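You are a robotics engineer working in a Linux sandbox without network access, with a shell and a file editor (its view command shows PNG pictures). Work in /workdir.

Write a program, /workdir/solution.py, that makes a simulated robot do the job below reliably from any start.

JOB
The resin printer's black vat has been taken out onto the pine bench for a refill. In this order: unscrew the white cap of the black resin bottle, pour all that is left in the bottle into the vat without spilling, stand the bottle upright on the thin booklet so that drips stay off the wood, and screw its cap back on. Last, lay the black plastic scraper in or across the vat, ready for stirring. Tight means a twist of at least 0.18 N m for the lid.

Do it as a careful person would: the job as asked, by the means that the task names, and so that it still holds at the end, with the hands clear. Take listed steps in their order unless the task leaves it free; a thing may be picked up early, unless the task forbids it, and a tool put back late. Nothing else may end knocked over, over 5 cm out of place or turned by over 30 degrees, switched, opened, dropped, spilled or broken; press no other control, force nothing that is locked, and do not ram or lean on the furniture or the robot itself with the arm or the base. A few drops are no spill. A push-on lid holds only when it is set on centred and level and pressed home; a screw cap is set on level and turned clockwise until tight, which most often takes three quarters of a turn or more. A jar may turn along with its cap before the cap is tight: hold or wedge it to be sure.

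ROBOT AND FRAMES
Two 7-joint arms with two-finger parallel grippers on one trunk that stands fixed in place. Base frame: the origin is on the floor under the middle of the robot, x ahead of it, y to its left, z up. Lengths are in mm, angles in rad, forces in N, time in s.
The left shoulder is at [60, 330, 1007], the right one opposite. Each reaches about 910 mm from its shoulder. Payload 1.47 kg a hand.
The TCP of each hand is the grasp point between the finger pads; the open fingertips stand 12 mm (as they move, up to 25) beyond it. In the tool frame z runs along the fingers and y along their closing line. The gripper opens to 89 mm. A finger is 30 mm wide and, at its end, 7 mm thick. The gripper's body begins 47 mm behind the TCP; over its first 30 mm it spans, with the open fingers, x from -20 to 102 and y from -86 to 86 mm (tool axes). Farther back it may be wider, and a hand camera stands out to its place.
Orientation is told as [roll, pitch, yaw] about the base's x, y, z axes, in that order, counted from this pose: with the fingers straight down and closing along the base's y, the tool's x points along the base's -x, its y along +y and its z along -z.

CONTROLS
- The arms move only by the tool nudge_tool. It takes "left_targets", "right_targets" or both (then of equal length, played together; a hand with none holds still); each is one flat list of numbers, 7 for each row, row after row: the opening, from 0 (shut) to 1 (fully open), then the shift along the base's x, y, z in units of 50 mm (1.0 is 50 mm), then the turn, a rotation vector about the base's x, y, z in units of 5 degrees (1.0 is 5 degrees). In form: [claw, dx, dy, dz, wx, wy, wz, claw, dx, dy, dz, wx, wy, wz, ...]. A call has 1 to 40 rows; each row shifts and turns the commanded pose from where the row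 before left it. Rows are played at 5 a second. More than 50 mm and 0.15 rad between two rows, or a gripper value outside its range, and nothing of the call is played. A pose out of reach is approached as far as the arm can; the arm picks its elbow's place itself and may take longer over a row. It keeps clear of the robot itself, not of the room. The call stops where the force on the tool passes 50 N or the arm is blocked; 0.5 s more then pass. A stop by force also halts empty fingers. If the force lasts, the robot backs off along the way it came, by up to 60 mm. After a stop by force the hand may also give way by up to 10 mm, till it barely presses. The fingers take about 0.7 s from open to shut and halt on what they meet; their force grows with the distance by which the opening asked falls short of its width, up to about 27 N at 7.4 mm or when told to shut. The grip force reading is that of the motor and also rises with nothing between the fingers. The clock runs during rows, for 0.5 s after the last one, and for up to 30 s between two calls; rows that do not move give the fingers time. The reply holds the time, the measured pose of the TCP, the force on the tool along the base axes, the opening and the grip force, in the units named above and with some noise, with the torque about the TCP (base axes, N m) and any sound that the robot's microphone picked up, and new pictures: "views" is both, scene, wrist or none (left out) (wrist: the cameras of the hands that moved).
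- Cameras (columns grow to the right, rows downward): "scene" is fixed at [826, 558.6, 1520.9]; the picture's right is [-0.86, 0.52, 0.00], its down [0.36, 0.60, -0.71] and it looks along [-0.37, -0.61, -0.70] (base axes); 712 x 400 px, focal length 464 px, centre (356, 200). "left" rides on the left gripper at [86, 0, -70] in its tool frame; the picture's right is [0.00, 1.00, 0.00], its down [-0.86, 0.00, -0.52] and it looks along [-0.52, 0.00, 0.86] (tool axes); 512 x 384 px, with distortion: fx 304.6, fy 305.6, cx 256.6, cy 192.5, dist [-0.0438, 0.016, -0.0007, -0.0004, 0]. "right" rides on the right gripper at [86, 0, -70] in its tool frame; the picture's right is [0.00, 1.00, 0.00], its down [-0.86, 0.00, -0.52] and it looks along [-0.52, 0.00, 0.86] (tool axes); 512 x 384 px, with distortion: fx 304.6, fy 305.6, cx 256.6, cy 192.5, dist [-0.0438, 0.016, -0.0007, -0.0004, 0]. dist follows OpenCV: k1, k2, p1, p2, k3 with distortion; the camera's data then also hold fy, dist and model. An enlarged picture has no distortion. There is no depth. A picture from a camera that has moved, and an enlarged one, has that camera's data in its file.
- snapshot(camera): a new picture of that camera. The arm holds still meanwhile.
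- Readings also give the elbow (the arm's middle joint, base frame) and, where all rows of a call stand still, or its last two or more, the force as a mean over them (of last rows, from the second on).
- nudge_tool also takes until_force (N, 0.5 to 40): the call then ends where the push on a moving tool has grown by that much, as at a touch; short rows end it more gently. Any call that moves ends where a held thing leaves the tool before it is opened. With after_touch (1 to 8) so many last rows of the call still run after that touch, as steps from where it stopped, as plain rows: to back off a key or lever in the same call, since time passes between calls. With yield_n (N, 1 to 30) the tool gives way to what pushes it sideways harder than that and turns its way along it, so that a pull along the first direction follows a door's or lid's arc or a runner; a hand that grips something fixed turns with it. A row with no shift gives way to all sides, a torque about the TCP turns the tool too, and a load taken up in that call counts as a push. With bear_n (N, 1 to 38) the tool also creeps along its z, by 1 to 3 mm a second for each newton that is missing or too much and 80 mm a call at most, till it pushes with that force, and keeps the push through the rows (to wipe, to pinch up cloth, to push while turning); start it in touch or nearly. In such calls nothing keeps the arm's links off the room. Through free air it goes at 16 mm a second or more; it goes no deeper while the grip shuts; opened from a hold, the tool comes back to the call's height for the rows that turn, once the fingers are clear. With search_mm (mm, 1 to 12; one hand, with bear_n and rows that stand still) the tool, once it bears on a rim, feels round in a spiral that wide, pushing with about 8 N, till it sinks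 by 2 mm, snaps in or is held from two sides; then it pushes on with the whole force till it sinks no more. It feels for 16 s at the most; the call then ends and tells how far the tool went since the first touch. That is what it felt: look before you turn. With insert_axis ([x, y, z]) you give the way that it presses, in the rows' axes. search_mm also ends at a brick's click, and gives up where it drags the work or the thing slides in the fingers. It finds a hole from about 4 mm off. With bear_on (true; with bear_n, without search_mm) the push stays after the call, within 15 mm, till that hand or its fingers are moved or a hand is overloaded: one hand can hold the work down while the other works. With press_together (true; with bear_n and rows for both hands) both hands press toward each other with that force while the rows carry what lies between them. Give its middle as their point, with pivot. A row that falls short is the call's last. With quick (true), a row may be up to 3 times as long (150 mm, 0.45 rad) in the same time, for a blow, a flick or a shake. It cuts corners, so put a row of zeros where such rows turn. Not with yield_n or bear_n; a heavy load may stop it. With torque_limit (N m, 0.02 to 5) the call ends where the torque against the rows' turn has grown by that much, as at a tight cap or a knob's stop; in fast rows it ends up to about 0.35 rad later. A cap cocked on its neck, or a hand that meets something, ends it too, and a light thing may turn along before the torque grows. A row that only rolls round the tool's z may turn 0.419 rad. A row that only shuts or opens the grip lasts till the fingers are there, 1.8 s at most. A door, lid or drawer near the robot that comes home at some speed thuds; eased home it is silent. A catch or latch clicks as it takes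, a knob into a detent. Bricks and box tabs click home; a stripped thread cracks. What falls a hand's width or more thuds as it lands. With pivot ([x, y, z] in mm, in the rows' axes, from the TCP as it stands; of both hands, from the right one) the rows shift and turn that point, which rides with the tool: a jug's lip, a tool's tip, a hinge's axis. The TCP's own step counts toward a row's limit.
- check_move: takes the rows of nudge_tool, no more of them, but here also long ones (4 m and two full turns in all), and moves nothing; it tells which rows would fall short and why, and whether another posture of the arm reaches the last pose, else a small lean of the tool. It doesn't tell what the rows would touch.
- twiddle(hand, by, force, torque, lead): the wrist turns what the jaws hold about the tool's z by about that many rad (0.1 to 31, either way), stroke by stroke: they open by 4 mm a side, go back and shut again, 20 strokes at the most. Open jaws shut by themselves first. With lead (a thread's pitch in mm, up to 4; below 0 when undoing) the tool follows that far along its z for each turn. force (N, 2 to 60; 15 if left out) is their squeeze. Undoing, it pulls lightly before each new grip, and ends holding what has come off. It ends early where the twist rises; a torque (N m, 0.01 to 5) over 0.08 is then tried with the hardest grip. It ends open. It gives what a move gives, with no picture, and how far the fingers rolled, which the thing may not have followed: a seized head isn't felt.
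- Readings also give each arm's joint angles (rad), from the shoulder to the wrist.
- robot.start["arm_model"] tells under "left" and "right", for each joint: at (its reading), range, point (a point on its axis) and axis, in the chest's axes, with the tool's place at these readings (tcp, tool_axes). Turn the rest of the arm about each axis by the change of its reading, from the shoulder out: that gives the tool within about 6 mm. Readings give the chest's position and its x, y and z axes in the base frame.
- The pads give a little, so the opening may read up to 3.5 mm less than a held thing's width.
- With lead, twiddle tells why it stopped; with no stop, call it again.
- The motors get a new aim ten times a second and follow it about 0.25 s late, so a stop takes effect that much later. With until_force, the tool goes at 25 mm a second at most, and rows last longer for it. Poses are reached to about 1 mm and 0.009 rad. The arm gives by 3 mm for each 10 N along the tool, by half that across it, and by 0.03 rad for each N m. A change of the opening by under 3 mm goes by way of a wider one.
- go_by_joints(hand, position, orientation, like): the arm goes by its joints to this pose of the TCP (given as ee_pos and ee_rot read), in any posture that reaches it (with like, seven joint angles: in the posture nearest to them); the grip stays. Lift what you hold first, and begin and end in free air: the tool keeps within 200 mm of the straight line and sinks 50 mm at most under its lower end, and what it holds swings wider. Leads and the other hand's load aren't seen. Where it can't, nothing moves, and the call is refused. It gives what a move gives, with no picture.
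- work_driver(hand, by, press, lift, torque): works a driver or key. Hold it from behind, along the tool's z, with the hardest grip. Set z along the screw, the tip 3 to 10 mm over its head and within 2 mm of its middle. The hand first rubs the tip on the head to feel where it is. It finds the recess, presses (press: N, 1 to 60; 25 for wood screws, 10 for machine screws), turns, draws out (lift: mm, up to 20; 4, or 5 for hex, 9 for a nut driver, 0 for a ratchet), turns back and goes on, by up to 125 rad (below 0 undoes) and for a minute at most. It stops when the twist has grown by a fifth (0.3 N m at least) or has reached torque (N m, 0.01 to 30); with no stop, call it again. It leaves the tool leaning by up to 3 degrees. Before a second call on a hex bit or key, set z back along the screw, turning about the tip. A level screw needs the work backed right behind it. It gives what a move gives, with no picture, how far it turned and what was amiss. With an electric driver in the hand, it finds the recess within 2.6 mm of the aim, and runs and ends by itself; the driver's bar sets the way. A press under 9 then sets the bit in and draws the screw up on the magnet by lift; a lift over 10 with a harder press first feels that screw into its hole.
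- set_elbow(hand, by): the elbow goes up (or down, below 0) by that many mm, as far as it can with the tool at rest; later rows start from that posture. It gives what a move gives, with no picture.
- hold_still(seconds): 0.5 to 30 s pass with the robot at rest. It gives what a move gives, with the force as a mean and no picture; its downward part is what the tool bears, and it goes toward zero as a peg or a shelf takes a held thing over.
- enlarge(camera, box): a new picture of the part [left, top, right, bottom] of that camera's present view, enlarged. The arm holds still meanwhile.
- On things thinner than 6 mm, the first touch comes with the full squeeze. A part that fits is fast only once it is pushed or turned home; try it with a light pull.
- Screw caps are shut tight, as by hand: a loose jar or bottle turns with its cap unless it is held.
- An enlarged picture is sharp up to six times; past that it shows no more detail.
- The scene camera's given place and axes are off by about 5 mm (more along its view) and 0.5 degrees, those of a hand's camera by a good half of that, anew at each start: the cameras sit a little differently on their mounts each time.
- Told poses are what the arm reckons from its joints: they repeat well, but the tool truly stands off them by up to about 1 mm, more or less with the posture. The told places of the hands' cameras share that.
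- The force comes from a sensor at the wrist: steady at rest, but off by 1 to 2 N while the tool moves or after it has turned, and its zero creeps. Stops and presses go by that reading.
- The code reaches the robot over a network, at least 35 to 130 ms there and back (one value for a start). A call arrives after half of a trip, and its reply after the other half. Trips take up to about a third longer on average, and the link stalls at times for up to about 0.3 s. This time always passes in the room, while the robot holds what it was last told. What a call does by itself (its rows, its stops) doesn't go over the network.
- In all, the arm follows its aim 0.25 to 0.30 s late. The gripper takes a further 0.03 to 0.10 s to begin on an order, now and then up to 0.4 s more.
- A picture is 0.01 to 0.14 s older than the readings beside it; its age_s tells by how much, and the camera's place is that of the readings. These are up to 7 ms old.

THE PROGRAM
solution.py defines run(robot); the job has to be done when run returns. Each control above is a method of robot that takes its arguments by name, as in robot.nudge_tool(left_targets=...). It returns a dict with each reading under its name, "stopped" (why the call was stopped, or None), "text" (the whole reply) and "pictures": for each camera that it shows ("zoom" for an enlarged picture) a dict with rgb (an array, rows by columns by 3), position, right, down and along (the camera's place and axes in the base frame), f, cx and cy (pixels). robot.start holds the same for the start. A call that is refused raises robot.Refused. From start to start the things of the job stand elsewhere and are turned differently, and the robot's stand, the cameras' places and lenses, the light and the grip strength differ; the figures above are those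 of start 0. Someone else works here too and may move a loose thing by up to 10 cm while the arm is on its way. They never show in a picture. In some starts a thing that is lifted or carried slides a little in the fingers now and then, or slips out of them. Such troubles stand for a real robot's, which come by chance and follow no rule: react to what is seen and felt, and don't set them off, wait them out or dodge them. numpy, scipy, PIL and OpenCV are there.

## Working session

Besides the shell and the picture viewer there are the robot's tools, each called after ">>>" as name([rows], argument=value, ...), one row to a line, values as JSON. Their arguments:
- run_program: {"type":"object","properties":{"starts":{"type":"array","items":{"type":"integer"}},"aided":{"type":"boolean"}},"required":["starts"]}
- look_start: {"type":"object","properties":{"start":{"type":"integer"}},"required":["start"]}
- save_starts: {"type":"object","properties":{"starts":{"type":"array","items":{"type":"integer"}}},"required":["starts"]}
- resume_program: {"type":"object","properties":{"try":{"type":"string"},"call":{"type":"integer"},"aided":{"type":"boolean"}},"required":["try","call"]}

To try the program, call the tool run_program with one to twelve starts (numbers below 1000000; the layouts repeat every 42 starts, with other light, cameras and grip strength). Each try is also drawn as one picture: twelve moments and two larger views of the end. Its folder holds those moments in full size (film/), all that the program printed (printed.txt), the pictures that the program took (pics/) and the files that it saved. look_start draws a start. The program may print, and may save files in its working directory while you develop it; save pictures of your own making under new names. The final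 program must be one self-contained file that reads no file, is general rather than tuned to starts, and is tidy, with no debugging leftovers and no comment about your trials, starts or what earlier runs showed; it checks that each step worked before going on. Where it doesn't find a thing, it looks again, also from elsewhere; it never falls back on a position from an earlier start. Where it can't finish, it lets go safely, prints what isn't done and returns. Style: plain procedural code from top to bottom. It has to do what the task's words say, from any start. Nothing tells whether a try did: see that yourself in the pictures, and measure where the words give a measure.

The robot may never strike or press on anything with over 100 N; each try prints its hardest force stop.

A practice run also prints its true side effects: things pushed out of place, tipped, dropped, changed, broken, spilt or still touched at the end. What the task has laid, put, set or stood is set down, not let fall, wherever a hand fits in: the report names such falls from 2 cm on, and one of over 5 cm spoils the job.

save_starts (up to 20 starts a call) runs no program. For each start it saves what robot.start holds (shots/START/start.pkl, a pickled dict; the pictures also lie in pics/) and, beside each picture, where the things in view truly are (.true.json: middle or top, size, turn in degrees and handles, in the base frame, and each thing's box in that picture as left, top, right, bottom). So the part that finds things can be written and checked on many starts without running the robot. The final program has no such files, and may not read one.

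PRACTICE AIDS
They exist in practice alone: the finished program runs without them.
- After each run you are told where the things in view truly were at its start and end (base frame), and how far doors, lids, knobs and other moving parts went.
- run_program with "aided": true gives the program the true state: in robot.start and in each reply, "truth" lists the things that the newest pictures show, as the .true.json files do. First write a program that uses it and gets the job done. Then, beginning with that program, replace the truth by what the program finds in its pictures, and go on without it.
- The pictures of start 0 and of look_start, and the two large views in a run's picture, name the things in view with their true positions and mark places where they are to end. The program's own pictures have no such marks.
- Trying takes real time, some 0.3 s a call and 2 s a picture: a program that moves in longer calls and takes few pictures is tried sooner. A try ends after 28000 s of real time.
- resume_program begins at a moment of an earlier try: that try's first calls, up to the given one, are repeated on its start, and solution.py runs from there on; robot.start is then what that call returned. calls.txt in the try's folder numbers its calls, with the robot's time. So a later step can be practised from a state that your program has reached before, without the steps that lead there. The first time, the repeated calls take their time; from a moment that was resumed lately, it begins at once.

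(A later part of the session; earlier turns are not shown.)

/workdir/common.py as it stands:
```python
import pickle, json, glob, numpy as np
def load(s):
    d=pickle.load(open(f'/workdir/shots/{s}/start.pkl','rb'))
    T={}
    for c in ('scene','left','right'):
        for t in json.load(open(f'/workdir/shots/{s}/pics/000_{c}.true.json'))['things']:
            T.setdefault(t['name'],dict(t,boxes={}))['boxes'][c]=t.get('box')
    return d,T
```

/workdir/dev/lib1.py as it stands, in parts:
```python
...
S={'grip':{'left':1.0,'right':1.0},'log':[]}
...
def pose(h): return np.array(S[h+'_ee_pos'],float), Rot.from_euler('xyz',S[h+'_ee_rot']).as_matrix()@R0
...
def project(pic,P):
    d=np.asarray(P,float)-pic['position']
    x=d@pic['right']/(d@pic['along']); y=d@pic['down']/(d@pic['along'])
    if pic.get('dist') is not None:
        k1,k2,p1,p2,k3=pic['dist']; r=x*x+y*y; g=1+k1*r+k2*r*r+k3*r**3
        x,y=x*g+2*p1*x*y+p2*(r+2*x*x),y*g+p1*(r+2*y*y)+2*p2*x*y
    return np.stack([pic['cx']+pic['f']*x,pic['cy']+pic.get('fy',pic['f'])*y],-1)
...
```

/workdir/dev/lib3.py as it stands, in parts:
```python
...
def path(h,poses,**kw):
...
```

```bash
cd /workdir && cp /tmp/plan.py dev/plan.py; cat /tmp/plan.py
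```

```text
import sys,re,itertools; sys.path[:0]=['/workdir/dev','/workdir']
from lib1 import *
from common import load
np.set_printoptions(suppress=True,precision=1,linewidth=200)
SH={'left':np.array([60,330,1007.]),'right':np.array([60,-330,1007.])}
def block(x,y,z,step=25): return np.array(list(itertools.product(*[np.linspace(a,b,int(abs(b-a)/step)+2) for a,b in(x,y,z)])))
def tip(w): return np.interp(w,[0,36,60,75,89],[25,23.5,20,16.5,12])
def hand_points(w):
    t=tip(w); h=w/2
    side=np.vstack([block((-15,15),(h,h+7),(t-40,t)),block((-8,8),(h+7,h+15),(t-50,t-10)),block((-8,8),(h+20,h+48),(t-90,t-70))])
    return np.vstack([side,side*[1,-1,1],block((-26,26),(-52,52),(-90,-47)),block((-38,38),(-52,52),(-150,-110)),block((-58,-35),(-22,22),(-120,-84)),block((72,107),(-15,15),(-102,-68))])
def arm_spheres(h,q):
    c,C,P,A=forward(h,q); fa=A[4]*np.sign(A[4]@(P[4]-P[3]))
    s=[(c-C[:,2]*d,42) for d in(165,205,245)]+[(P[5],52),(P[5]-A[5]*45,50),(P[5]-A[5]*45-fa*60,45),(P[5]-A[5]*25-fa*120,48)]+[(P[5]-fa*d,50) for d in(180,240,300,345)]
    return np.array([a for a,b in s]),np.array([b for a,b in s])
def Rz(a): return Rot.from_euler('z',a,degrees=True).as_matrix()
def gap(P,obs):
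    g=np.full(len(P),999.)
    for x,y,yaw,hx,hy,r,top in obs:
        L=abs((P-[x,y,0])@Rz(yaw))
        d=np.hypot(np.maximum(L[:,0]-hx,0),np.maximum(L[:,1]-hy,0))-r
        g=np.minimum(g,np.hypot(np.maximum(d,0),np.maximum(P[:,2]-top,0)))
    return g
def stretch(h,p,R):
    v=SH[h]-p+247*R[:,2]; a=v@R[:,2]; return np.hypot(a,np.sqrt(v@v-a*a)-76)
def ok(h,p,R,HP,obs):
    if stretch(h,p,R)>643: return None
    if gap(p+HP@R.T,obs).min()<6: return None
    s=1 if h=='right' else -1; hd=np.arctan2(*(p-SH[h])[1::-1]); y=R[:,1]; yaw=(np.arctan2(y[0],-y[1])-hd+np.pi)%(2*np.pi)-np.pi
    like=[s*hd,.7,0,1.3,0,.9,-s*yaw]
    q,e=inverse(h,p,R,like,like=like)
    if e>.003 or abs(q[6])>2.8: return None
    c,r=arm_spheres(h,q)
    return q if (gap(c,obs+[TB])-r).min()>12 else None
def grasps(modes):
    G=[]
    for th,phi in itertools.product((0,15,30,40,50,58),(0,6,-6,12,-12)):
        for hd,x0,w in modes:
            if w>60 and phi: continue
            R=Rz(hd)@Rot.from_euler('x',phi,degrees=True).as_matrix()@aim(0,th)
            p=np.array([x0,0,1.5+abs(np.sin(np.radians(phi)))*(w/2+7)])-R@[-15*(th>0),0,tip(w)]
            G.append((th+3*abs(phi)+abs(x0-40)/5+(w>60)*40,th,phi,hd,x0,w,p,R))
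    return sorted(G,key=lambda g:g[0])
A=[(hd,x0,40) for hd in(0,180) for x0 in(22,42,62)]; B=[(90,43.5,86),(-90,43.5,86)]
off={2:(-50,0),3:(-50,-50),13:(-50,-50),20:(-50,-50),27:(-50,-50),21:(-50,50),10:(50,-50),28:(50,50),1:(0,50),9:(0,50),22:(0,50),16:(0,-50),26:(0,-50),19:(0,-50),18:(-50,0),12:(-50,50),4:(0,50),24:(50,0),29:(-50,0)}
HP={w:hand_points(w) for w in(40,86)}
for s in range(30):
    d,T=load(s); S.update(d); dx,dy=off.get(s,(0,0))
    P=lambda n:(*T[n]['centre'][:2],T[n]['yaw'])
    TB=(1050+dx,728+dy,0,500,1000,0,780)
    fixed=[(1140+dx,60+dy,0,200,165,0,1400),(939+dx,150+dy,0,12,22,0,866),(737+dx,372+dy,0,88,60,0,808),(795+dx,575+dy,0,125,92,0,980),(*P('resin vat'),100,68,0,810)]
    v=P('resin vat'); walls=[(*(np.array([v[0],v[1],0])+Rz(v[2])@[a,b,0])[:2],v[2],hx,hy,0,810) for a,b,hx,hy in((97,0,3,68),(-97,0,3,68),(0,65,100,3),(0,-65,100,3))]
    sc=P('plastic scraper'); o=np.array([sc[0],sc[1],780.]); Rs=Rz(sc[2]); out=[]
    for name,bot,modes,place in(('startA',P('resin bottle'),A,0),('startB',P('resin bottle'),B,0),('endA',P('booklet'),A,0),('direct',P('booklet'),A+B,1)):
        bo=[(*bot,0,0,37,945)]; res='-'
        for g in grasps(modes):
            for h in('right','left'):
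                if ok(h,o+Rs@g[6],Rs@g[7],HP[g[5]],fixed+bo) is None: continue
                if place and not any(ok(h,np.array([v[0],v[1],784])+Rz(v[2]+a)@g[6],Rz(v[2]+a)@g[7],HP[g[5]],fixed[:-1]+walls+bo) is not None for a in(0,180,15,-15,165,195)): continue
                res=f'{h[0]} th{g[1]} ph{g[2]} hd{g[3]} x{g[4]}'; break
            if res!='-': break
        out.append(f'{name}: {res:24}')
    print(f'{s:2}',' '.join(out),flush=True)
```

```bash
cd /workdir && for f in e2 e3 e4 e5 e6 undo; do echo "## $f"; cat dev/$f.py; done; cat dev/mont.py; python3 -c "
from common import load
d,T=load(0)
print({k:v for k,v in d['pictures']['left'].items() if k!='rgb'})
print({k:v for k,v in d['pictures']['scene'].items() if k!='rgb'})
for k,v in T.items(): print(v)
print(d['arm_model']['right'])
"
```

```text
## e2
def run(robot):
    begin(robot); S['sc']=robot.start['pictures']['scene']
    b=np.array(truth('resin bottle')['centre']); b[2]=868
    jump('left',[450,400,1150],aim(0,0),like=[0,-0.2,0,1.8,0,1.5,0])
    jump('right',[600,-100,1000],aim(38,80),like=[0.4,0.3,-0.1,2.1,2.6,0.9,-2.7])
    R=aim(head('right',b)+14,80); d=unit(R[:,2]*[1,1,0])
    move('right',b-d*110+UP*30,R); snap('right','r_pre')
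    move('right',b-d*60,R); move('right',b,R,step=10); snap('right','r_at')
    grip('right',0,2); tr('resin bottle'); still('right')
    move('right',b+UP*50,step=10); still('right'); tr('resin bottle')
    M=np.array([620,50,918.]); R=aim(head('right',M)+18,80)
    move('right',M,R,step=15); snap('right','r_hold'); tr('resin bottle','lid')
    zs(M+UP*50,90,'z_hold')
    hd=head('right',M)+18
    C=np.array(truth('lid')['centre']); top=C[2]+8
    L=np.array([C[0],C[1],top+23.5-15])
    move('left',L+UP*60,aim(hd-40,0),grip=0.6); snap('left','l_pre')
    move('left',L,step=8,until_force=5); zs(M+UP*50,90,'z_both'); snap('right','r_both')
    for k in range(7):
        still('left',.5)
        grip('left',0,1); tr('resin bottle','lid')
        if k==0:
            snap('left','l_cap')
            for i in range(4): swing('left',2,L,n=2); tr('resin bottle','lid')
            swing('left',72,L,dz=0.6)
        else: swing('left',80,L,dz=0.6)
        tr('resin bottle','lid'); z0=pose('left')[0]; f0=S['left_wrist_force'][2]
        r=move('left',z0+UP*2,step=1,rest=2); tr('resin bottle','lid')
        if abs(S['left_wrist_force'][2]-f0)<1.5: print('off',k); break
        move('left',z0); L[2]=z0[2]
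        grip('left',0.52); swing('left',-80,L)
    move('left',z0+UP*40,step=5,until_force=6); tr('resin bottle','lid')
    snap('left','l_off'); snap('right','r_off'); zs(M+UP*80,40,'z_off'); still('right')
    end()
## e3
def run(robot):
    begin(robot); print(list(robot.start), list(robot.start['pictures'])); S['sc']=snap('scene','s0')
    R0_=pose('right')[1]
    move('left',[640,230,1050],aim(-10,0))
    move('left',[725,180,900]); move('left',[725,180,815])
    move('left',[725,180,795],step=2,until_force=3); snap('left','l_down'); tr('lid')
    grip('left',0.6); move('left',[725,180,900]); snap('left','l_up'); tr('lid')
    move('left',[520,380,1100])
    V=np.array([620,50.])
    a=R0_.T@UP
    ang=np.linspace(0,6.28,16); e1=np.array([0,1,0.]); e2=np.cross(a,e1)
    ring=np.cos(ang)[:,None]*e1+np.sin(ang)[:,None]*e2
    low=np.vstack([-88*a+36*ring,25*a+36*ring,70*a+15*ring,[[x,y,z] for x,z in((107,-90),(96,-68)) for y in(-14,14)],[[x,y,-62] for x in(-8,8) for y in(-82,82)]])
    def at(rho):
        R=R0_@Rot.from_euler('z',rho,degrees=True).as_matrix(); A=R@a
        lip=70*A+14*R[:,1]
        return np.r_[V-lip[:2],826-(low@R.T)[:,2].min()],R,lip
    for rho in(0,30,60,70,80,85,90,95,100,110,120,130,140,150):
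        p,R,lip=at(rho); print('rho',rho,'tilt',np.degrees(np.arccos((R@a)[2])),'lip',p+lip)
        extra(move('right',p,R,step=8,turn=.06)); 
        if rho in(80,90,100,120,140): zs([620,50,860],60,f'z{rho}'); snap('right',f'r{rho}')
        if rho>=60: still('right',3)
    still('right',8); zs([620,50,860],60,'z150')
    for rho in(120,90,60,30,0):
        p,R,lip=at(rho); move('right',p,R,step=15,turn=.12)
    still('right',2); snap('scene','s1'); print(S['truth'][:5])
    B=np.array([865,-215,872.]); R=aim(head('right',B)+14,80)
    move('right',[700,-150,925],aim(30,80)); move('right',B+UP*45,R); move('right',B+UP*8); snap('right','r_book')
    move('right',B-UP*8,step=2,until_force=3); tr('resin bottle'); still('right',.5)
    grip('right',1,1); tr('resin bottle'); snap('right','r_rel')
    move('right',B-unit(R[:,2]*[1,1,0])*90+UP*15,step=15); snap('right','r_back'); tr('resin bottle')
    move('right',[700,-200,1050]); end()
## e4
def rel(h,d,n=1,**kw):
    r=note(S['robot'].nudge_tool(**{h+'_targets':[S['grip'][h],*[float(a)/n/50 for a in d],0,0,0]*n},**kw)); show(h); extra(r); return r
def run(robot):
    begin(robot); S['sc']=snap('scene','s0')
    th=40
    def at(c,hd):
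        R=aim(hd,th); return c-R@np.array([-15,0,23.5]),R
    c=np.array([727,180,782.]); p,R=at(c,head('right',c))
    jump('right',[640,0,1000],aim(30,th),like=[.5,.3,0,1.6,0,.6,0])
    move('right',p+UP*60,R,grip=.6); snap('right','r_cap0'); move('right',p,R,step=10); grip('right',0,1); snap('right','r_cap1'); tr('lid')
    move('right',p+UP*200,step=20)
    B=np.array([865,-215,944.]); hd=head('right',B); A=28
    p,R=at(B,hd+A); move('right',p+UP*50-unit(R[:,2]*[1,1,0])*50,R); snap('right','r_neck0'); move('right',p+UP*8,R,step=15);  snap('right','r_neck1'); snap('scene','s1'); tr('lid','resin bottle')
    rel('right',[0,0,-20],20,until_force=2); tr('lid','resin bottle'); zs(B-UP*60,60,'z_on')
    for k in range(8):
        if k: grip('right',0,1)
        tr('lid','resin bottle')
        r=swing('right',-2*A,np.r_[B[:2],pose('right')[0][2]],n=14,bear_n=12,insert_axis=[0,0,-1],torque_limit=0.3)
        tr('lid','resin bottle')
        if r['stopped']: break
        grip('right',.54); swing('right',2*A,np.r_[B[:2],pose('right')[0][2]])
    zs(B-UP*60,60,'z_end'); snap('right','r_end')
    end()
## e5
def run(robot):
    begin(robot); S['sc']=snap('scene','s0'); still('right',.5); S['grip']['right']=0; sync('right')
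    B=np.array([865,-215,935.]); A=28; hd=head('right',B)
    T=lambda: tr('lid','resin bottle','booklet')
    def at(a,dz):
        R=aim(hd+a,40); return B+UP*dz-R@np.array([-15,0,23.5]),R
    snap('right','r0')
    for k in range(8):
        D=18 if k<5 else 32
        if k: grip('right',0,1)
        go('right',*at(A,-D),n=4)
        path('right',[at(a,-D) for a in np.linspace(A,0,8)[1:]])
        path('right',[at(a,-D) for a in np.linspace(0,-A,8)[1:]]); T()
        go('right',*at(-A,0),n=4)
        grip('right',.54); B[2]-=0.5*(k<6); path('right',[at(a,0) for a in np.linspace(-A,A,11)[1:]])
    end()
## e6
def run(robot):
    begin(robot); S['sc']=snap('scene','s0'); still('right',.5); sync('right')
    B=np.array([865,-215,932.]); A=28; hd=head('right',B)
    T=lambda: tr('lid','resin bottle')
    def at(a,dz):
        R=aim(hd+a,40); return B+UP*dz-R@np.array([-15,0,23.5]),R
    snap('right','r0')
    for D,lim in((18,.15),(18,.22),(32,.22),(32,.3),(32,.4)):
        print('=====',D,lim)
        grip('right',0,1)
        go('right',*at(A,-D),n=4,rest=3)
        r=path('right',[at(a,-D) for a in np.linspace(A,-A,15)[1:]],torque_limit=lim); T()
        if r['stopped']: sync('right'); a=np.degrees(np.arctan2(*pose('right')[1][1::-1,2]))-hd; print(a)
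        else: a=-A
        go('right',*at(a,0),n=4)
        if abs(S['right_wrist_force'][2])>5: go('right',at(a,D)[0],n=4); sync('right')
        grip('right',.54); path('right',[at(a,0) for a in np.linspace(a,A,11)[1:]])
    measure_tight(); end()
## undo
def measure_tight():
    b=np.array(truth('resin bottle')['centre']); b[2]=872
    S['grip']['right']=1; sync('right'); go('right',pose('right')[0]+UP*80); go('right',[650,-200,1080])
    jump('right',[600,-200,1050],aim(28,80),like=[0.4,0.3,-0.1,2.1,2.6,0.9,-2.7]); sync('right')
    R=aim(head('right',b)+14,80); d=unit(R[:,2]*[1,1,0])
    go('right',b-d*110+UP*30,R); go('right',b-d*60); go('right',b); grip('right',0,1); go('right',b+UP*50)
    M=np.array([620,50,918.]); hd=head('right',M)+18; go('right',M,aim(hd,80)); snap('right','x')
    C=np.array(truth('lid')['centre']); L=C+UP*16.5
    S['grip']['left']=.6; sync('left'); go('left',L+UP*60,aim(hd-40,0)); go('left',L); still('left',.5); grip('left',0,1)
    for a in(2,4,6,10,15,20,30,40): go('left',L,aim(hd-40+a,0),n=2); tr('lid','resin bottle')
import sys,pickle,cv2,numpy as np
# usage: mont.py out cols height files...
out,cols,H=sys.argv[1],int(sys.argv[2]),int(sys.argv[3]); ims=[]
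for f in sys.argv[4:]:
    flip=f.endswith('~'); f=f.rstrip('~')
    im=pickle.load(open(f,'rb'))['rgb'][...,::-1] if f.endswith('.pkl') else cv2.imread(f)
    if flip: im=im[::-1,::-1]
    im=cv2.resize(im,(int(im.shape[1]*H/im.shape[0]),H),interpolation=cv2.INTER_AREA if H<im.shape[0] else cv2.INTER_CUBIC)
    cv2.putText(im,'/'.join(f.split('/')[-3:])[-34:-4],(3,14),0,0.45,(0,255,255),1); ims.append(im)
rows=[np.hstack(ims[i:i+cols]) for i in range(0,len(ims),cols)]; W=max(r.shape[1] for r in rows)
cv2.imwrite(out,np.vstack([np.pad(r,((0,0),(0,W-r.shape[1]),(0,0))) for r in rows]))
{'position': array([ 246.8,  205.4, 1199.9]), 'right': array([0.0014, 1.    , 0.0031]), 'down': array([ 0.8556, -0.0028,  0.5177]), 'along': array([ 0.5177,  0.0019, -0.8556]), 'f': 304.6, 'cx': 256.6, 'cy': 192.5, 'fy': 305.6, 'dist': array([-0.0438,  0.016 , -0.0007, -0.0004,  0.    ]), 'model': 'radial', 'age_s': 0.045}
{'position': array([ 826. ,  558.6, 1520.9]), 'right': array([-0.8565,  0.5161,  0.    ]), 'down': array([ 0.3625,  0.6016, -0.7118]), 'along': array([-0.3674, -0.6097, -0.7024]), 'f': 463.6, 'cx': 356.0, 'cy': 200.0, 'age_s': 0.035}
{'name': 'resin bottle', 'centre': [685.0, 228.0, 859.0], 'size': [72.0, 72.0, 158.0], 'yaw': 125.0, 'tilt': 0, 'foot_top_z': [780.0, 938.0], 'box': [297, 315, 345, 386], 'boxes': {'scene': [297, 315, 345, 386], 'left': [247, 263, 290, 344], 'right': [432, 251, 514, 341]}}
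{'name': 'resin vat', 'centre': [620.0, 50.0, 795.0], 'size': [200.0, 135.0, 30.0], 'yaw': 90.0, 'tilt': 0, 'foot_top_z': [780.0, 810.0], 'box': [257, 222, 364, 326], 'boxes': {'scene': [257, 222, 364, 326], 'left': [101, 220, 225, 288], 'right': [303, 205, 440, 278]}}
{'name': 'booklet', 'centre': [699.0, -214.0, 782.0], 'size': [100.0, 130.0, 4.0], 'yaw': 67.0, 'tilt': 0, 'foot_top_z': [780.0, 784.0], 'box': [193, 189, 254, 227], 'boxes': {'scene': [193, 189, 254, 227], 'left': [15, 249, 73, 308], 'right': [178, 236, 252, 300]}}
{'name': 'plastic scraper', 'centre': [784.0, 0.0, 786.0], 'size': [160.0, 90.0, 12.0], 'yaw': -74.0, 'tilt': 0, 'foot_top_z': [780.0, 792.0], 'box': [192, 265, 266, 335], 'boxes': {'scene': [192, 265, 266, 335], 'left': [141, 288, 201, 320], 'right': [284, 278, 365, 315]}}
{'name': 'lid', 'centre': [685.0, 228.0, 933.0], 'size': [36.0, 36.0, 16.0], 'yaw': 125.0, 'tilt': 0, 'foot_top_z': [925.0, 941.0], 'box': [306, 304, 331, 331], 'boxes': {'scene': [306, 304, 331, 331], 'left': [257, 338, 282, 362], 'right': [492, 328, 513, 353]}}
{'at': [1.0081, -0.40335, -0.34208, 1.96576, -0.13142, 1.55998, -2.44852], 'range': [[-3.05433, 3.05433], [-2.02458, 2.05949], [-3.05433, 3.05433], [-0.05236, 3.15905], [-3.05433, 3.05433], [-1.65806, 3.10669], [-3.05433, 3.05433]], 'point': [[60.0, -330.0, 0.0], [60.0, -330.0, 0.0], [-1.3, -427.3, 269.5], [37.8, -398.2, 288.9], [308.5, -186.5, 361.4], [308.5, -186.5, 361.4], [366.8, -138.0, 264.2]], 'axis': [[0.0, 0.0, 1.0], [-0.8458, 0.5334, 0.0], [-0.2093, -0.3319, 0.9198], [-0.6322, 0.7635, 0.1317], [0.7691, 0.639, -0.0128], [-0.6391, 0.7691, 0.0006], [-0.0018, -0.0007, -1.0]], 'slides': [False, False, False, False, False, False, False], 'tcp': [366.5, -138.1, 114.4], 'tool_axes': [[-1.0, -0.0003, 0.0019], [-0.0003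, 1.0, -0.0007], [-0.0018, -0.0007, -1.0]]}
```

View /workdir/start0/pics/000_scene.png

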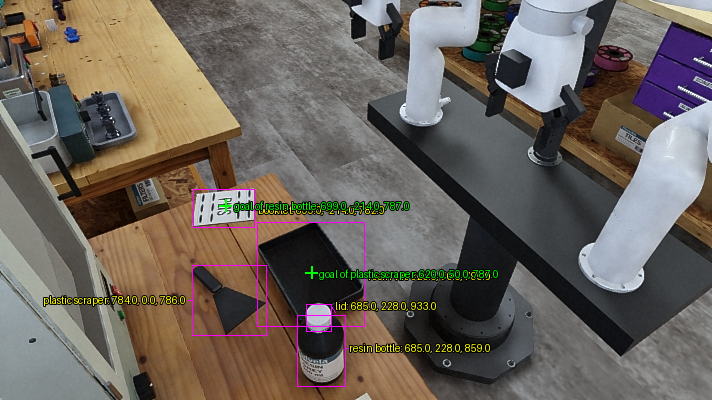

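```bash
cd /workdir && python3 -c "
from common import load
import numpy as np
for s in range(30):
    d,T=load(s)
    f=lambda n:'%4d %4d %4d'%(*T[n]['centre'][:2],T[n]['yaw'])
    print('%2d'%s,'bot',f('resin bottle')[:9],'| vat',f('resin vat'),'| book',f('booklet'),'| scr',f('plastic scraper'),'| L',np.round(d['left_ee_pos']).astype(int),'%.1f'%d['left_joint angles'][6],'cam',d['pictures']['scene']['position'].astype(int))
"; sed -n 1,12p runs/004_start23/calls.txt | cut -c1-200; ls runs/004_start23
```

```text
 0 bot  685  228 | vat  620   50   90 | book  699 -214   67 | scr  784    0  -74 | L [ 333  206 1130] -2.4 cam [ 826  558 1520]
 1 bot  798  116 | vat  620  100   90 | book  752 -156 -135 | scr  776   -5    0 | L [ 359  156 1104] -2.4 cam [ 991 -540 1434]
 2 bot  706  185 | vat  570   50   90 | book  736 -193 -168 | scr  792  -14 -175 | L [ 343  189 1165] -2.3 cam [ 808  615 1463]
 3 bot  691   78 | vat  570    0   90 | book  595 -226   -1 | scr  763  -68  -95 | L [ 376  106 1188] -2.5 cam [ 955 -629 1401]
 4 bot  824  137 | vat  644  115   82 | book  691 -198  -19 | scr  776  -55    0 | L [ 400  232 1086] -2.4 cam [ 962  368 1595]
 5 bot  754  174 | vat  620   50   90 | book  732 -210  -82 | scr  894 -156  -86 | L [ 416  202 1088] -2.4 cam [ 835 -557 1559]
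 6 bot  611  252 | vat  620   50   90 | book  645 -147 -159 | scr  860  -19   40 | L [ 321  634 1109] 2.3 cam [ 756 -428 1745]
 7 bot  597  228 | vat  620   50   90 | book  637 -177   64 | scr  832 -141  139 | L [ 336  621 1096] 2.4 cam [ 883  827 1688]
 8 bot  704  212 | vat  620   50   90 | book  755 -197   37 | scr  819  -37 -175 | L [ 334  623 1176] 2.4 cam [ 942 -942 1702]
 9 bot  786  299 | vat  620  100   90 | book  674 -107   81 | scr  862 -137   51 | L [ 384  258 1120] -2.5 cam [ 977 -375 1643]
10 bot  861   57 | vat  670    0   90 | book  848 -258  -89 | scr  903 -142    1 | L [ 378  106 1087] -2.5 cam [ 822 -719 1517]
11 bot  887  159 | vat  620   50   90 | book  645 -206   62 | scr  900 -131   96 | L [ 356  161 1101] -2.3 cam [ 943 -488 1616]
12 bot  770  290 | vat  590  113 -162 | book  651  -98   -4 | scr  799    4   74 | L [ 337  199 1130] -2.4 cam [ 850  724 1366]
13 bot  701   55 | vat  570    0   90 | book  725 -123  179 | scr  828 -254    4 | L [ 374  118 1154] -2.5 cam [ 803 -552 1643]
14 bot  731  244 | vat  635   55   53 | book  653 -158  164 | scr  844 -116   85 | L [ 331  625 1093] 2.3 cam [ 965 -554 1497]
15 bot  773  108 | vat  620   50   90 | book  640 -215  157 | scr  907 -166  -84 | L [ 356  165 1123] -2.5 cam [ 644 -633 1620]
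16 bot  680  169 | vat  620    0   90 | book  658 -265 -153 | scr  790  -77 -165 | L [ 353  603 1166] 2.4 cam [ 701 -617 1674]
17 bot  776  215 | vat  620   50   90 | book  648 -205   43 | scr  792   -6  128 | L [ 345  186 1168] -2.4 cam [ 888  635 1414]
18 bot  644  206 | vat  610   29 -163 | book  668 -174   34 | scr  824  -49   81 | L [ 335  621 1149] 2.4 cam [ 935 -610 1478]
19 bot  838  178 | vat  640   47    2 | book  759 -258  175 | scr  797 -116    7 | L [ 425  184 1084] -2.7 cam [1081 -594 1421]
20 bot  719   78 | vat  570    0   90 | book  601 -268  -99 | scr  806 -146  -21 | L [ 460  657 1061] 2.4 cam [ 606 -506 1714]
21 bot  697  178 | vat  570  100   90 | book  783 -146  -33 | scr  552 -105   95 | L [ 393  245 1111] -2.6 cam [ 812 -541 1520]
22 bot  685  312 | vat  620  100   90 | book  809 -161   -4 | scr  623  -86 -177 | L [ 312  642 1128] 2.4 cam [1124 -266 1661]
23 bot  764  184 | vat  620   50   90 | book  865 -215  121 | scr  842  -20 -120 | L [ 344  187 1116] -2.4 cam [ 661 -661 1540]
24 bot  711  252 | vat  690  -25   96 | book  782 -209 -119 | scr  865   -1 -125 | L [ 338  619 1128] 2.3 cam [ 999 -587 1557]
25 bot  675  232 | vat  620   50   90 | book  723 -190 -174 | scr  825    3  -33 | L [ 398  237 1099] -2.6 cam [ 862 -444 1613]
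26 bot  813   82 | vat  620    0   90 | book  742 -250   81 | scr  846  -84  -84 | L [ 363  146 1187] -2.6 cam [ 818  723 1845]
27 bot  703   95 | vat  570    0   90 | book  715 -242   68 | scr  726 -105    0 | L [ 354  167 1100] -2.5 cam [ 763 -588 1545]
28 bot  662  278 | vat  670  100   90 | book  890 -151   34 | scr  856   34 -126 | L [ 323  221 1144] -2.3 cam [ 828 -405 1684]
29 bot  756  179 | vat  596   33  -86 | book  783 -204 -170 | scr  776  -57   11 | L [ 345  185 1190] -2.4 cam [ 709  550 1585]
1 3.2 s go_by_joints
2 7.1 s go_by_joints
3 9.5 s nudge_tool
4 9.6 s snapshot
5 10.6 s nudge_tool
6 12.8 s nudge_tool
7 12.8 s snapshot
8 14.8 s nudge_tool
9 16.3 s hold_still
10 18.1 s nudge_tool
11 19.7 s hold_still
12 23.1 s nudge_tool
calls.txt
film
film.png
l_cap.pkl
l_off.pkl
l_pre.pkl
log.pkl
pics
printed.txt
r_at.pkl
r_both.pkl
r_hold.pkl
r_off.pkl
r_pre.pkl
solution.py
z_both.pkl
z_hold.pkl
z_off.pkl
```

```bash
cd /workdir && cat > /tmp/a.py <<'E'
import sys; sys.path[:0]=['/workdir/dev','/workdir']
from lib1 import *
from common import load
np.set_printoptions(suppress=True,precision=3,linewidth=200)
ims=[]
for s in range(6):
    d,T=load(s); S.update(d)
    for h in('left','right'):
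        p,R=pose(h); c=d['pictures'][h]
        if s<4: print(s,h,R.T@(c['position']-p),R.T@c['along'],c['f'],c['fy'],c['cx'],c['cy'],c['dist'][:2],d[h+'_gripper_width'])
        ims.append(c['rgb'][190:,:,::-1])
cv2.imwrite('/tmp/m.png',np.vstack([np.hstack(ims[i:i+3]) for i in range(0,12,3)]))
E
python3 /tmp/a.py
```

```text
0 left [ 86.2    -0.62  -70.103] [-0.518 -0.002  0.856] 304.6 305.6 256.6 192.5 [-0.044  0.016] 88.8
0 right [ 86.04    0.2   -69.728] [-0.518 -0.001  0.855] 304.6 305.6 256.6 192.5 [-0.044  0.016] 88.8
1 left [ 86.4   0.6 -70.1] [-0.518 -0.     0.855] 304.6 305.6 256.6 192.5 [-0.044  0.016] 88.8
1 right [ 86.439   0.1   -69.627] [-0.519  0.001  0.855] 304.6 305.6 256.6 192.5 [-0.044  0.016] 88.8
2 left [ 85.462   0.098 -69.371] [-0.516  0.001  0.856] 304.6 305.6 256.6 192.5 [-0.044  0.016] 88.7
2 right [ 86.3   0.  -69.9] [-0.517 -0.001  0.856] 304.6 305.6 256.6 192.5 [-0.044  0.016] 88.7
3 left [ 85.461   0.529 -70.371] [-0.516  0.001  0.857] 304.6 305.6 256.6 192.5 [-0.044  0.016] 88.8
3 right [ 86.4  -0.1 -70.2] [-0.516  0.002  0.856] 304.6 305.6 256.6 192.5 [-0.044  0.016] 88.8
```

View /tmp/m.png

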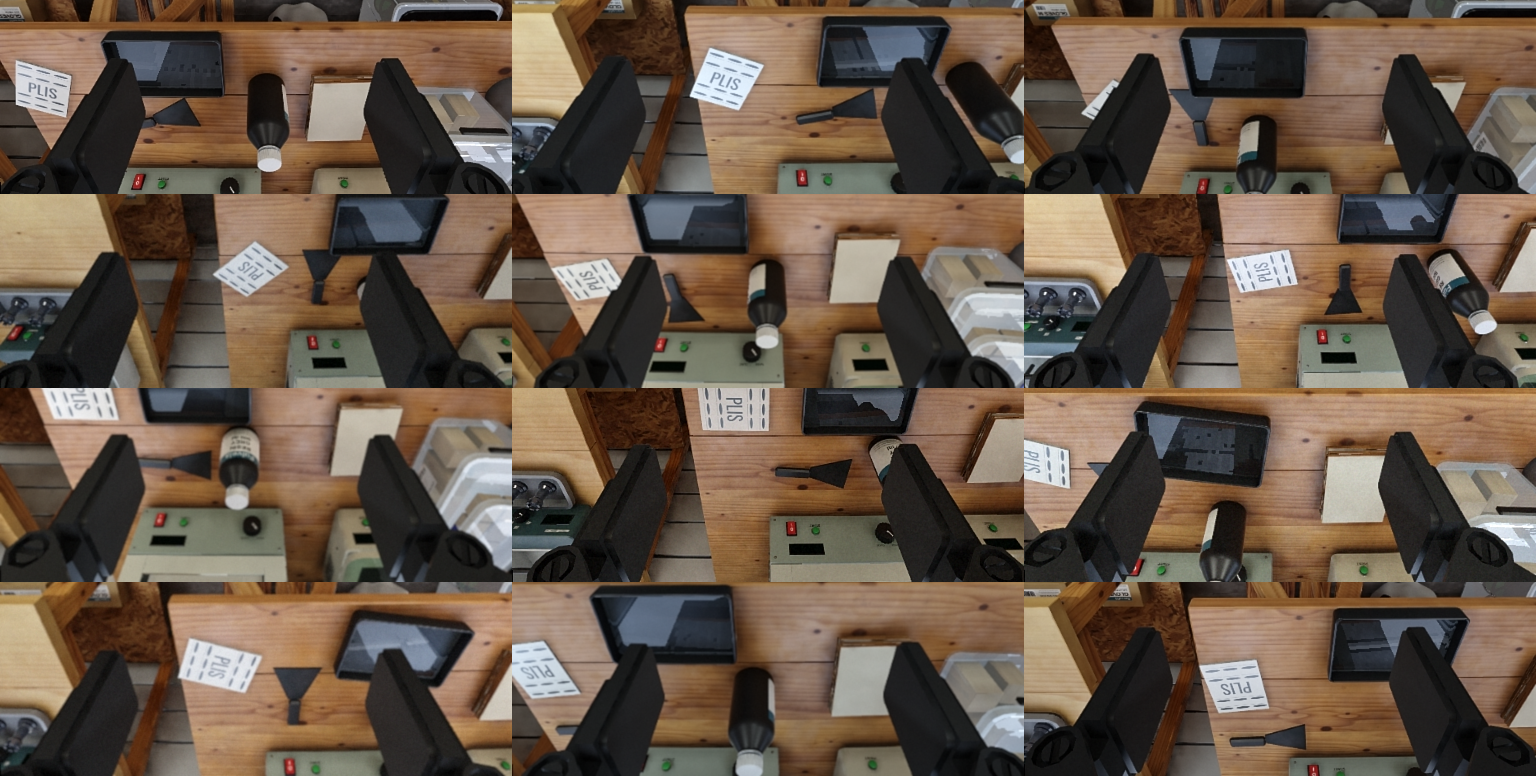

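```bash
cd /workdir && ls runs/005_start23/*.pkl runs/006_start23/*.pkl | xargs -n1 basename | tr '\n' ' '; python3 dev/mont.py /tmp/m.png 4 288 runs/004_start23/{r_pre,r_at,r_hold,l_pre,r_off,l_off}.pkl runs/005_start23/{r_book,r_back,r120}.pkl runs/006_start23/{r_cap0,r_neck0,r_neck1}.pkl
```

```text
l_down.pkl l_up.pkl log.pkl r100.pkl r120.pkl r140.pkl r80.pkl r90.pkl r_back.pkl r_book.pkl r_rel.pkl s0.pkl s1.pkl z100.pkl z120.pkl z140.pkl z150.pkl z80.pkl z90.pkl log.pkl r_cap0.pkl r_cap1.pkl r_end.pkl r_neck0.pkl r_neck1.pkl s0.pkl s1.pkl z_end.pkl z_on.pkl 
```

View /tmp/m.png

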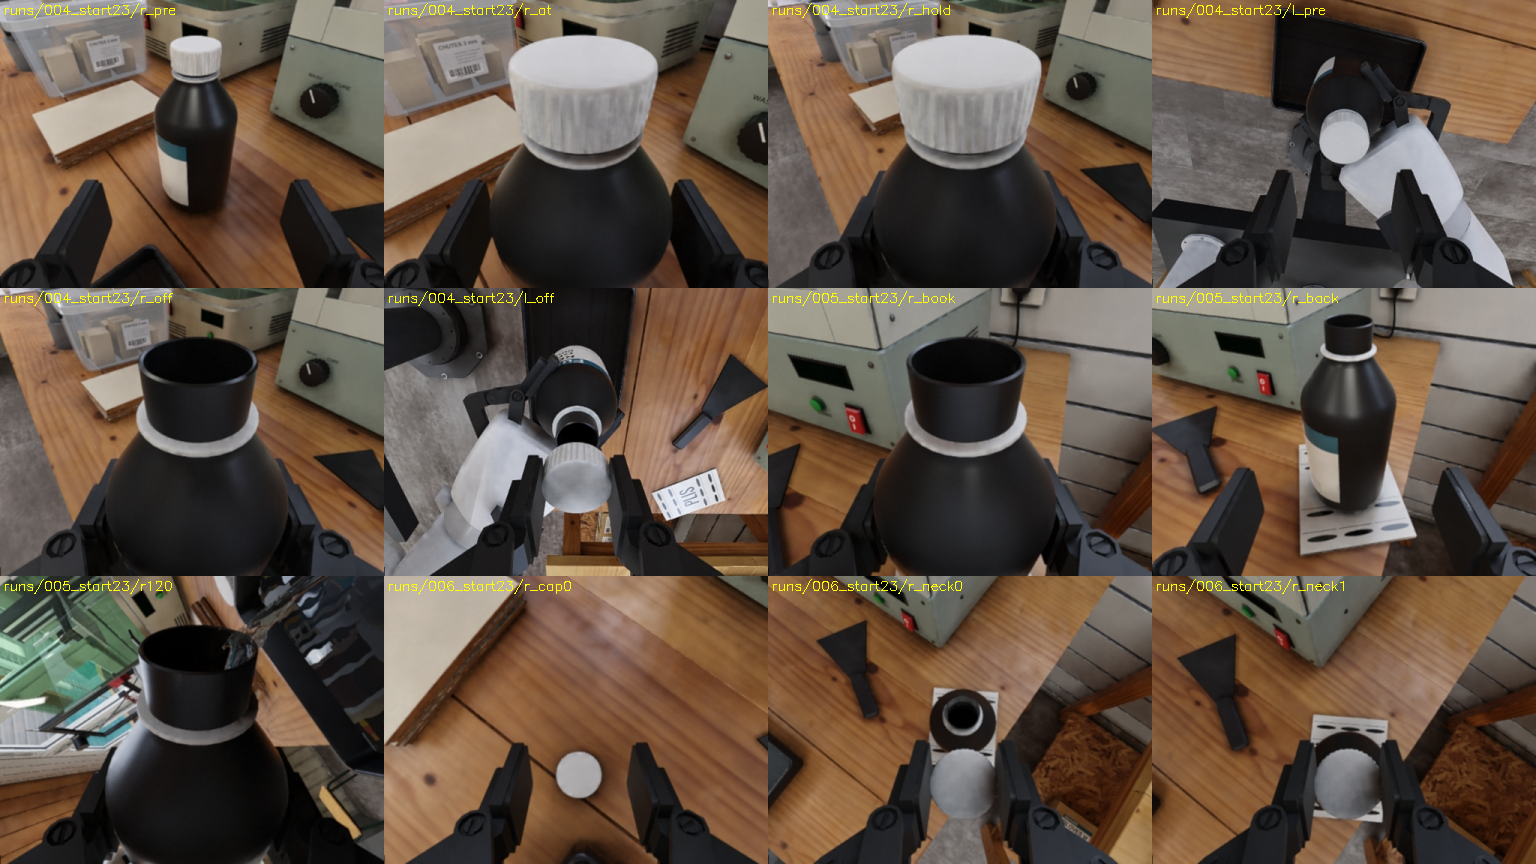

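```bash
cd /workdir && cat > /tmp/a.py <<'E'
import sys; sys.path[:0]=['/workdir/dev','/workdir']
from lib1 import *
from common import load
np.set_printoptions(suppress=True,precision=2,linewidth=200)
def Rz(a): return Rot.from_euler('z',a,degrees=True).as_matrix()
A=[]
for s in range(30):
    d,T=load(s)
    for h in('left','right'): A.append(d['pictures'][h]['rgb'])
A=np.array(A); med=np.median(A,0).astype(np.uint8); fm=cv2.dilate((np.percentile(A.max(3),80,axis=0)<70).astype(np.uint8),np.ones((31,31)))
cv2.imwrite('/tmp/m.png',cv2.resize(np.vstack([med[220:],A[1][220:]])[...,::-1]**.6*9,None,fx=3,fy=3,interpolation=cv2.INTER_CUBIC))
C={}
for s in range(30):
    d,T=load(s)
    for h in('left','right'):
        c=d['pictures'][h]; im=cv2.GaussianBlur(c['rgb'].astype(np.float32),(0,0),1)
        def samp(P):
            u=np.round(project(c,P)).astype(int); k=(u>=0).all(1)&(u<[512,384]).all(1); u=u[k]; u=u[fm[u[:,1],u[:,0]]==0]; return im[u[:,1],u[:,0]]
        g=np.stack(np.meshgrid(np.arange(600,890,8),np.arange(-220,260,8),780),-1).reshape(-1,3); w=samp(g)
        w=w[(w[:,0]>1.25*w[:,2])&(w[:,0]>70)]
        if len(w)<200: continue
        ref=np.median(w,0); C.setdefault('ref',[]).append(ref[None])
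        def add(n,v): C.setdefault(n,[]).append(np.c_[v[:,0]/ref[0],v[:,2]/ref[0],(v[:,0]-v[:,2])/(v[:,0]+20),(v[:,0]-v[:,1])/(v[:,0]+20)])
        at=lambda n,L:np.array(T[n]['centre'])+np.array(L,float)@Rz(T[n]['yaw']).T
        add('wood',w); add('scr',samp(at('plastic scraper',[[-50,0,-3],[-30,0,-3],[40,0,6]]))); add('vat',samp(at('resin vat',[[x,y,0] for x in(-70,0,70) for y in(-35,0,35)])))
        add('rim',samp(at('resin vat',[[x,y,13] for x in(-70,0,70) for y in(-62,62)])))
        add('book',samp(at('booklet',[[x,y,2] for x in range(-40,41,10) for y in range(-55,56,10)]))); add('cap',samp(at('lid',[[0,0,8]])))
for k,v in C.items():
    v=np.vstack(v); print(k,len(v),*np.percentile(v,[1,10,50,90,99],axis=0).T)
E
python3 /tmp/a.py
```

```text
[ WARN:0@2.599] global loadsave.cpp:1063 imwrite_ Unsupported depth image for selected encoder is fallbacked to CV_8U.
Traceback (most recent call last):
  File "/tmp/a.py", line 27, in <module>
    add('book',samp(at('booklet',[[x,y,2] for x in range(-40,41,10) for y in range(-55,56,10)]))); add('cap',samp(at('lid',[[0,0,8]])))
                                                                                                                  ~~^^^^^^^^^^^^^^^^^
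  File "/tmp/a.py", line 24, in <lambda>
    at=lambda n,L:np.array(T[n]['centre'])+np.array(L,float)@Rz(T[n]['yaw']).T
                           ~^^^
KeyError: 'lid'
```

View /tmp/m.png

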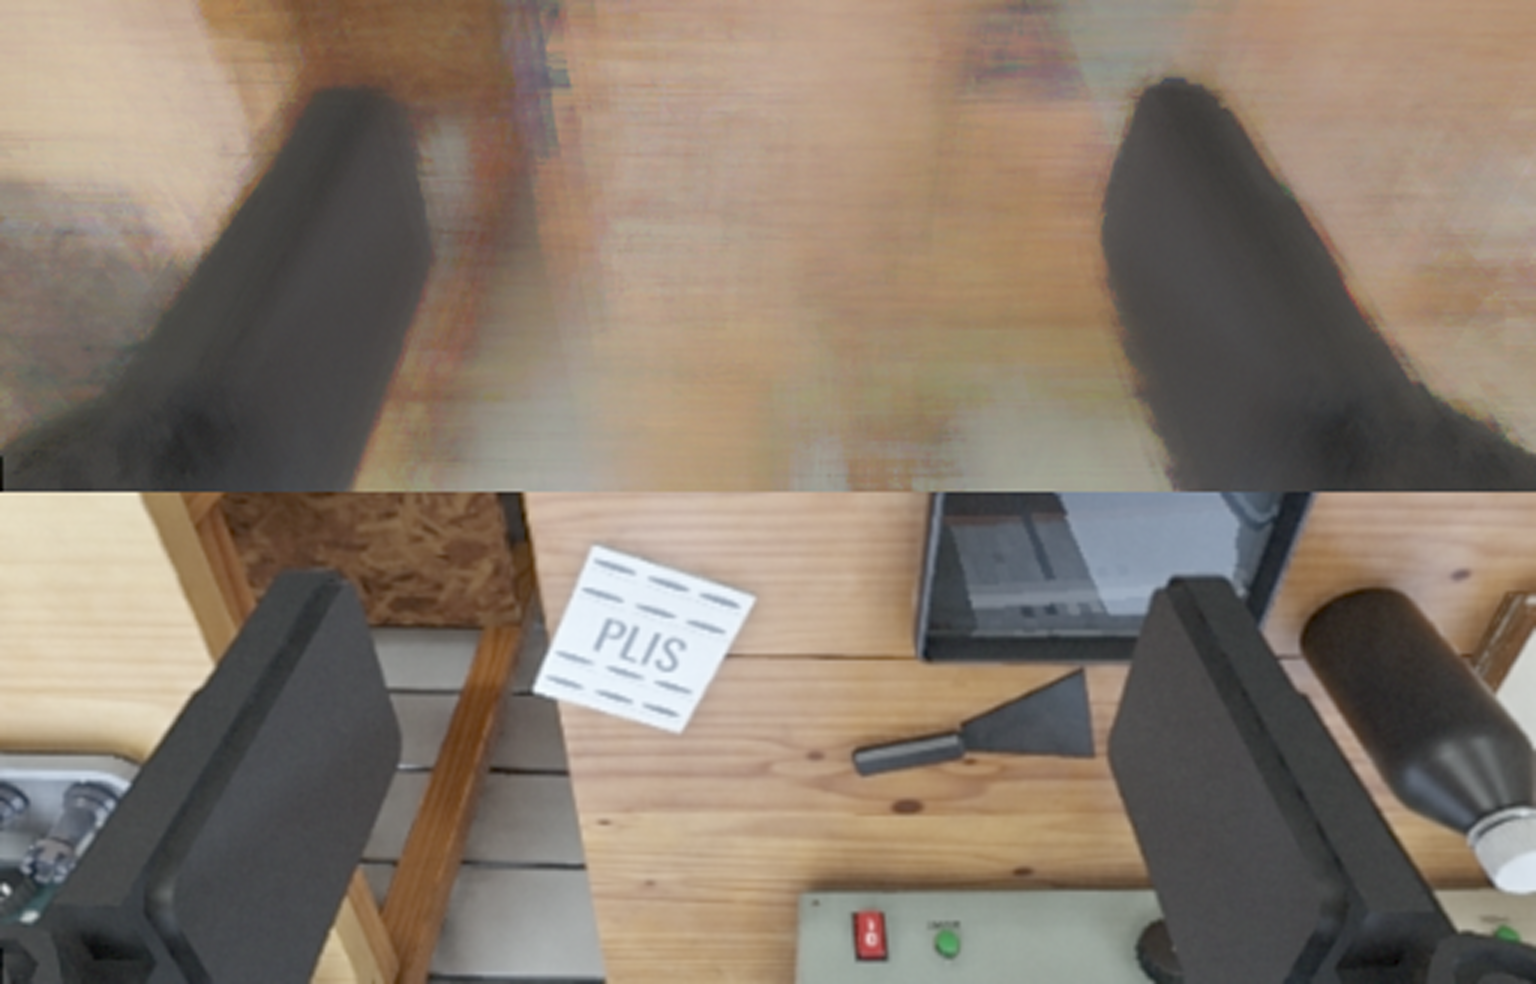

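```bash
cd /workdir && sed -i "s/at('lid',\[\[0,0,8\]\])/at('resin bottle',[[0,0,82]])/" /tmp/a.py && cat >> /tmp/a.py <<'E'
d,T=load(0); c=dict(d['pictures']['right']); c.update(position=np.array([86,0,-70.]),right=np.array([0,1,0.]),down=np.array([-.856,0,-.517]),along=np.array([-.517,0,.856]))
for P in ([15,-44.4,12],[-15,-44.4,12],[-15,-44.4,-25],[15,-51.4,12],[15,-51.4,-20]): print(P,project(c,P),(project(c,P)-[0,220])*3)
E
python3 /tmp/a.py 2>&1 | grep -v WARN
```

```text
ref 58 [110.48 120.62 145.33 167.09 176.47] [ 74.09  81.99 104.66 123.88 132.77] [ 42.55  54.61  72.79  93.75 106.03]
wood 55398 [0.55 0.77 1.   1.18 1.35] [0.21 0.29 0.51 0.8  0.98] [0.2  0.26 0.41 0.55 0.59] [0.13 0.17 0.24 0.31 0.35]
scr 117 [0.16 0.19 0.3  0.5  0.92] [0.16 0.19 0.31 0.57 0.66] [-0.23 -0.2  -0.08  0.07  0.46] [-0.09 -0.06 -0.02  0.06  0.23]
vat 390 [0.14 0.17 0.32 0.65 0.76] [0.14 0.2  0.44 0.84 0.98] [-0.37 -0.31 -0.21 -0.06  0.08] [-0.16 -0.12 -0.08 -0.01  0.07]
rim 249 [0.09 0.13 0.27 0.55 0.86] [0.08 0.12 0.29 0.63 0.82] [-0.32 -0.25 -0.06  0.18  0.47] [-0.13 -0.1  -0.02  0.11  0.26]
book 4487 [0.81 1.08 1.37 1.54 1.69] [0.82 1.13 1.4  1.59 1.74] [-0.15 -0.09 -0.02  0.02  0.07] [-0.07 -0.04 -0.01  0.01  0.04]
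cap 20 [1.27 1.31 1.38 1.58 1.67] [1.3  1.32 1.41 1.61 1.72] [-0.1  -0.06 -0.01  0.01  0.02] [-0.05 -0.04  0.    0.01  0.02]
[15, -44.4, 12] [131.09 244.58] [393.26  73.74]
[-15, -44.4, 12] [147.25 301.29] [441.75 243.86]
[-15, -44.4, -25] [111.03 400.08] [333.08 540.24]
[15, -51.4, 12] [111.6  244.46] [334.8   73.38]
[15, -51.4, -20] [ 63.72 323.81] [191.16 311.43]
```

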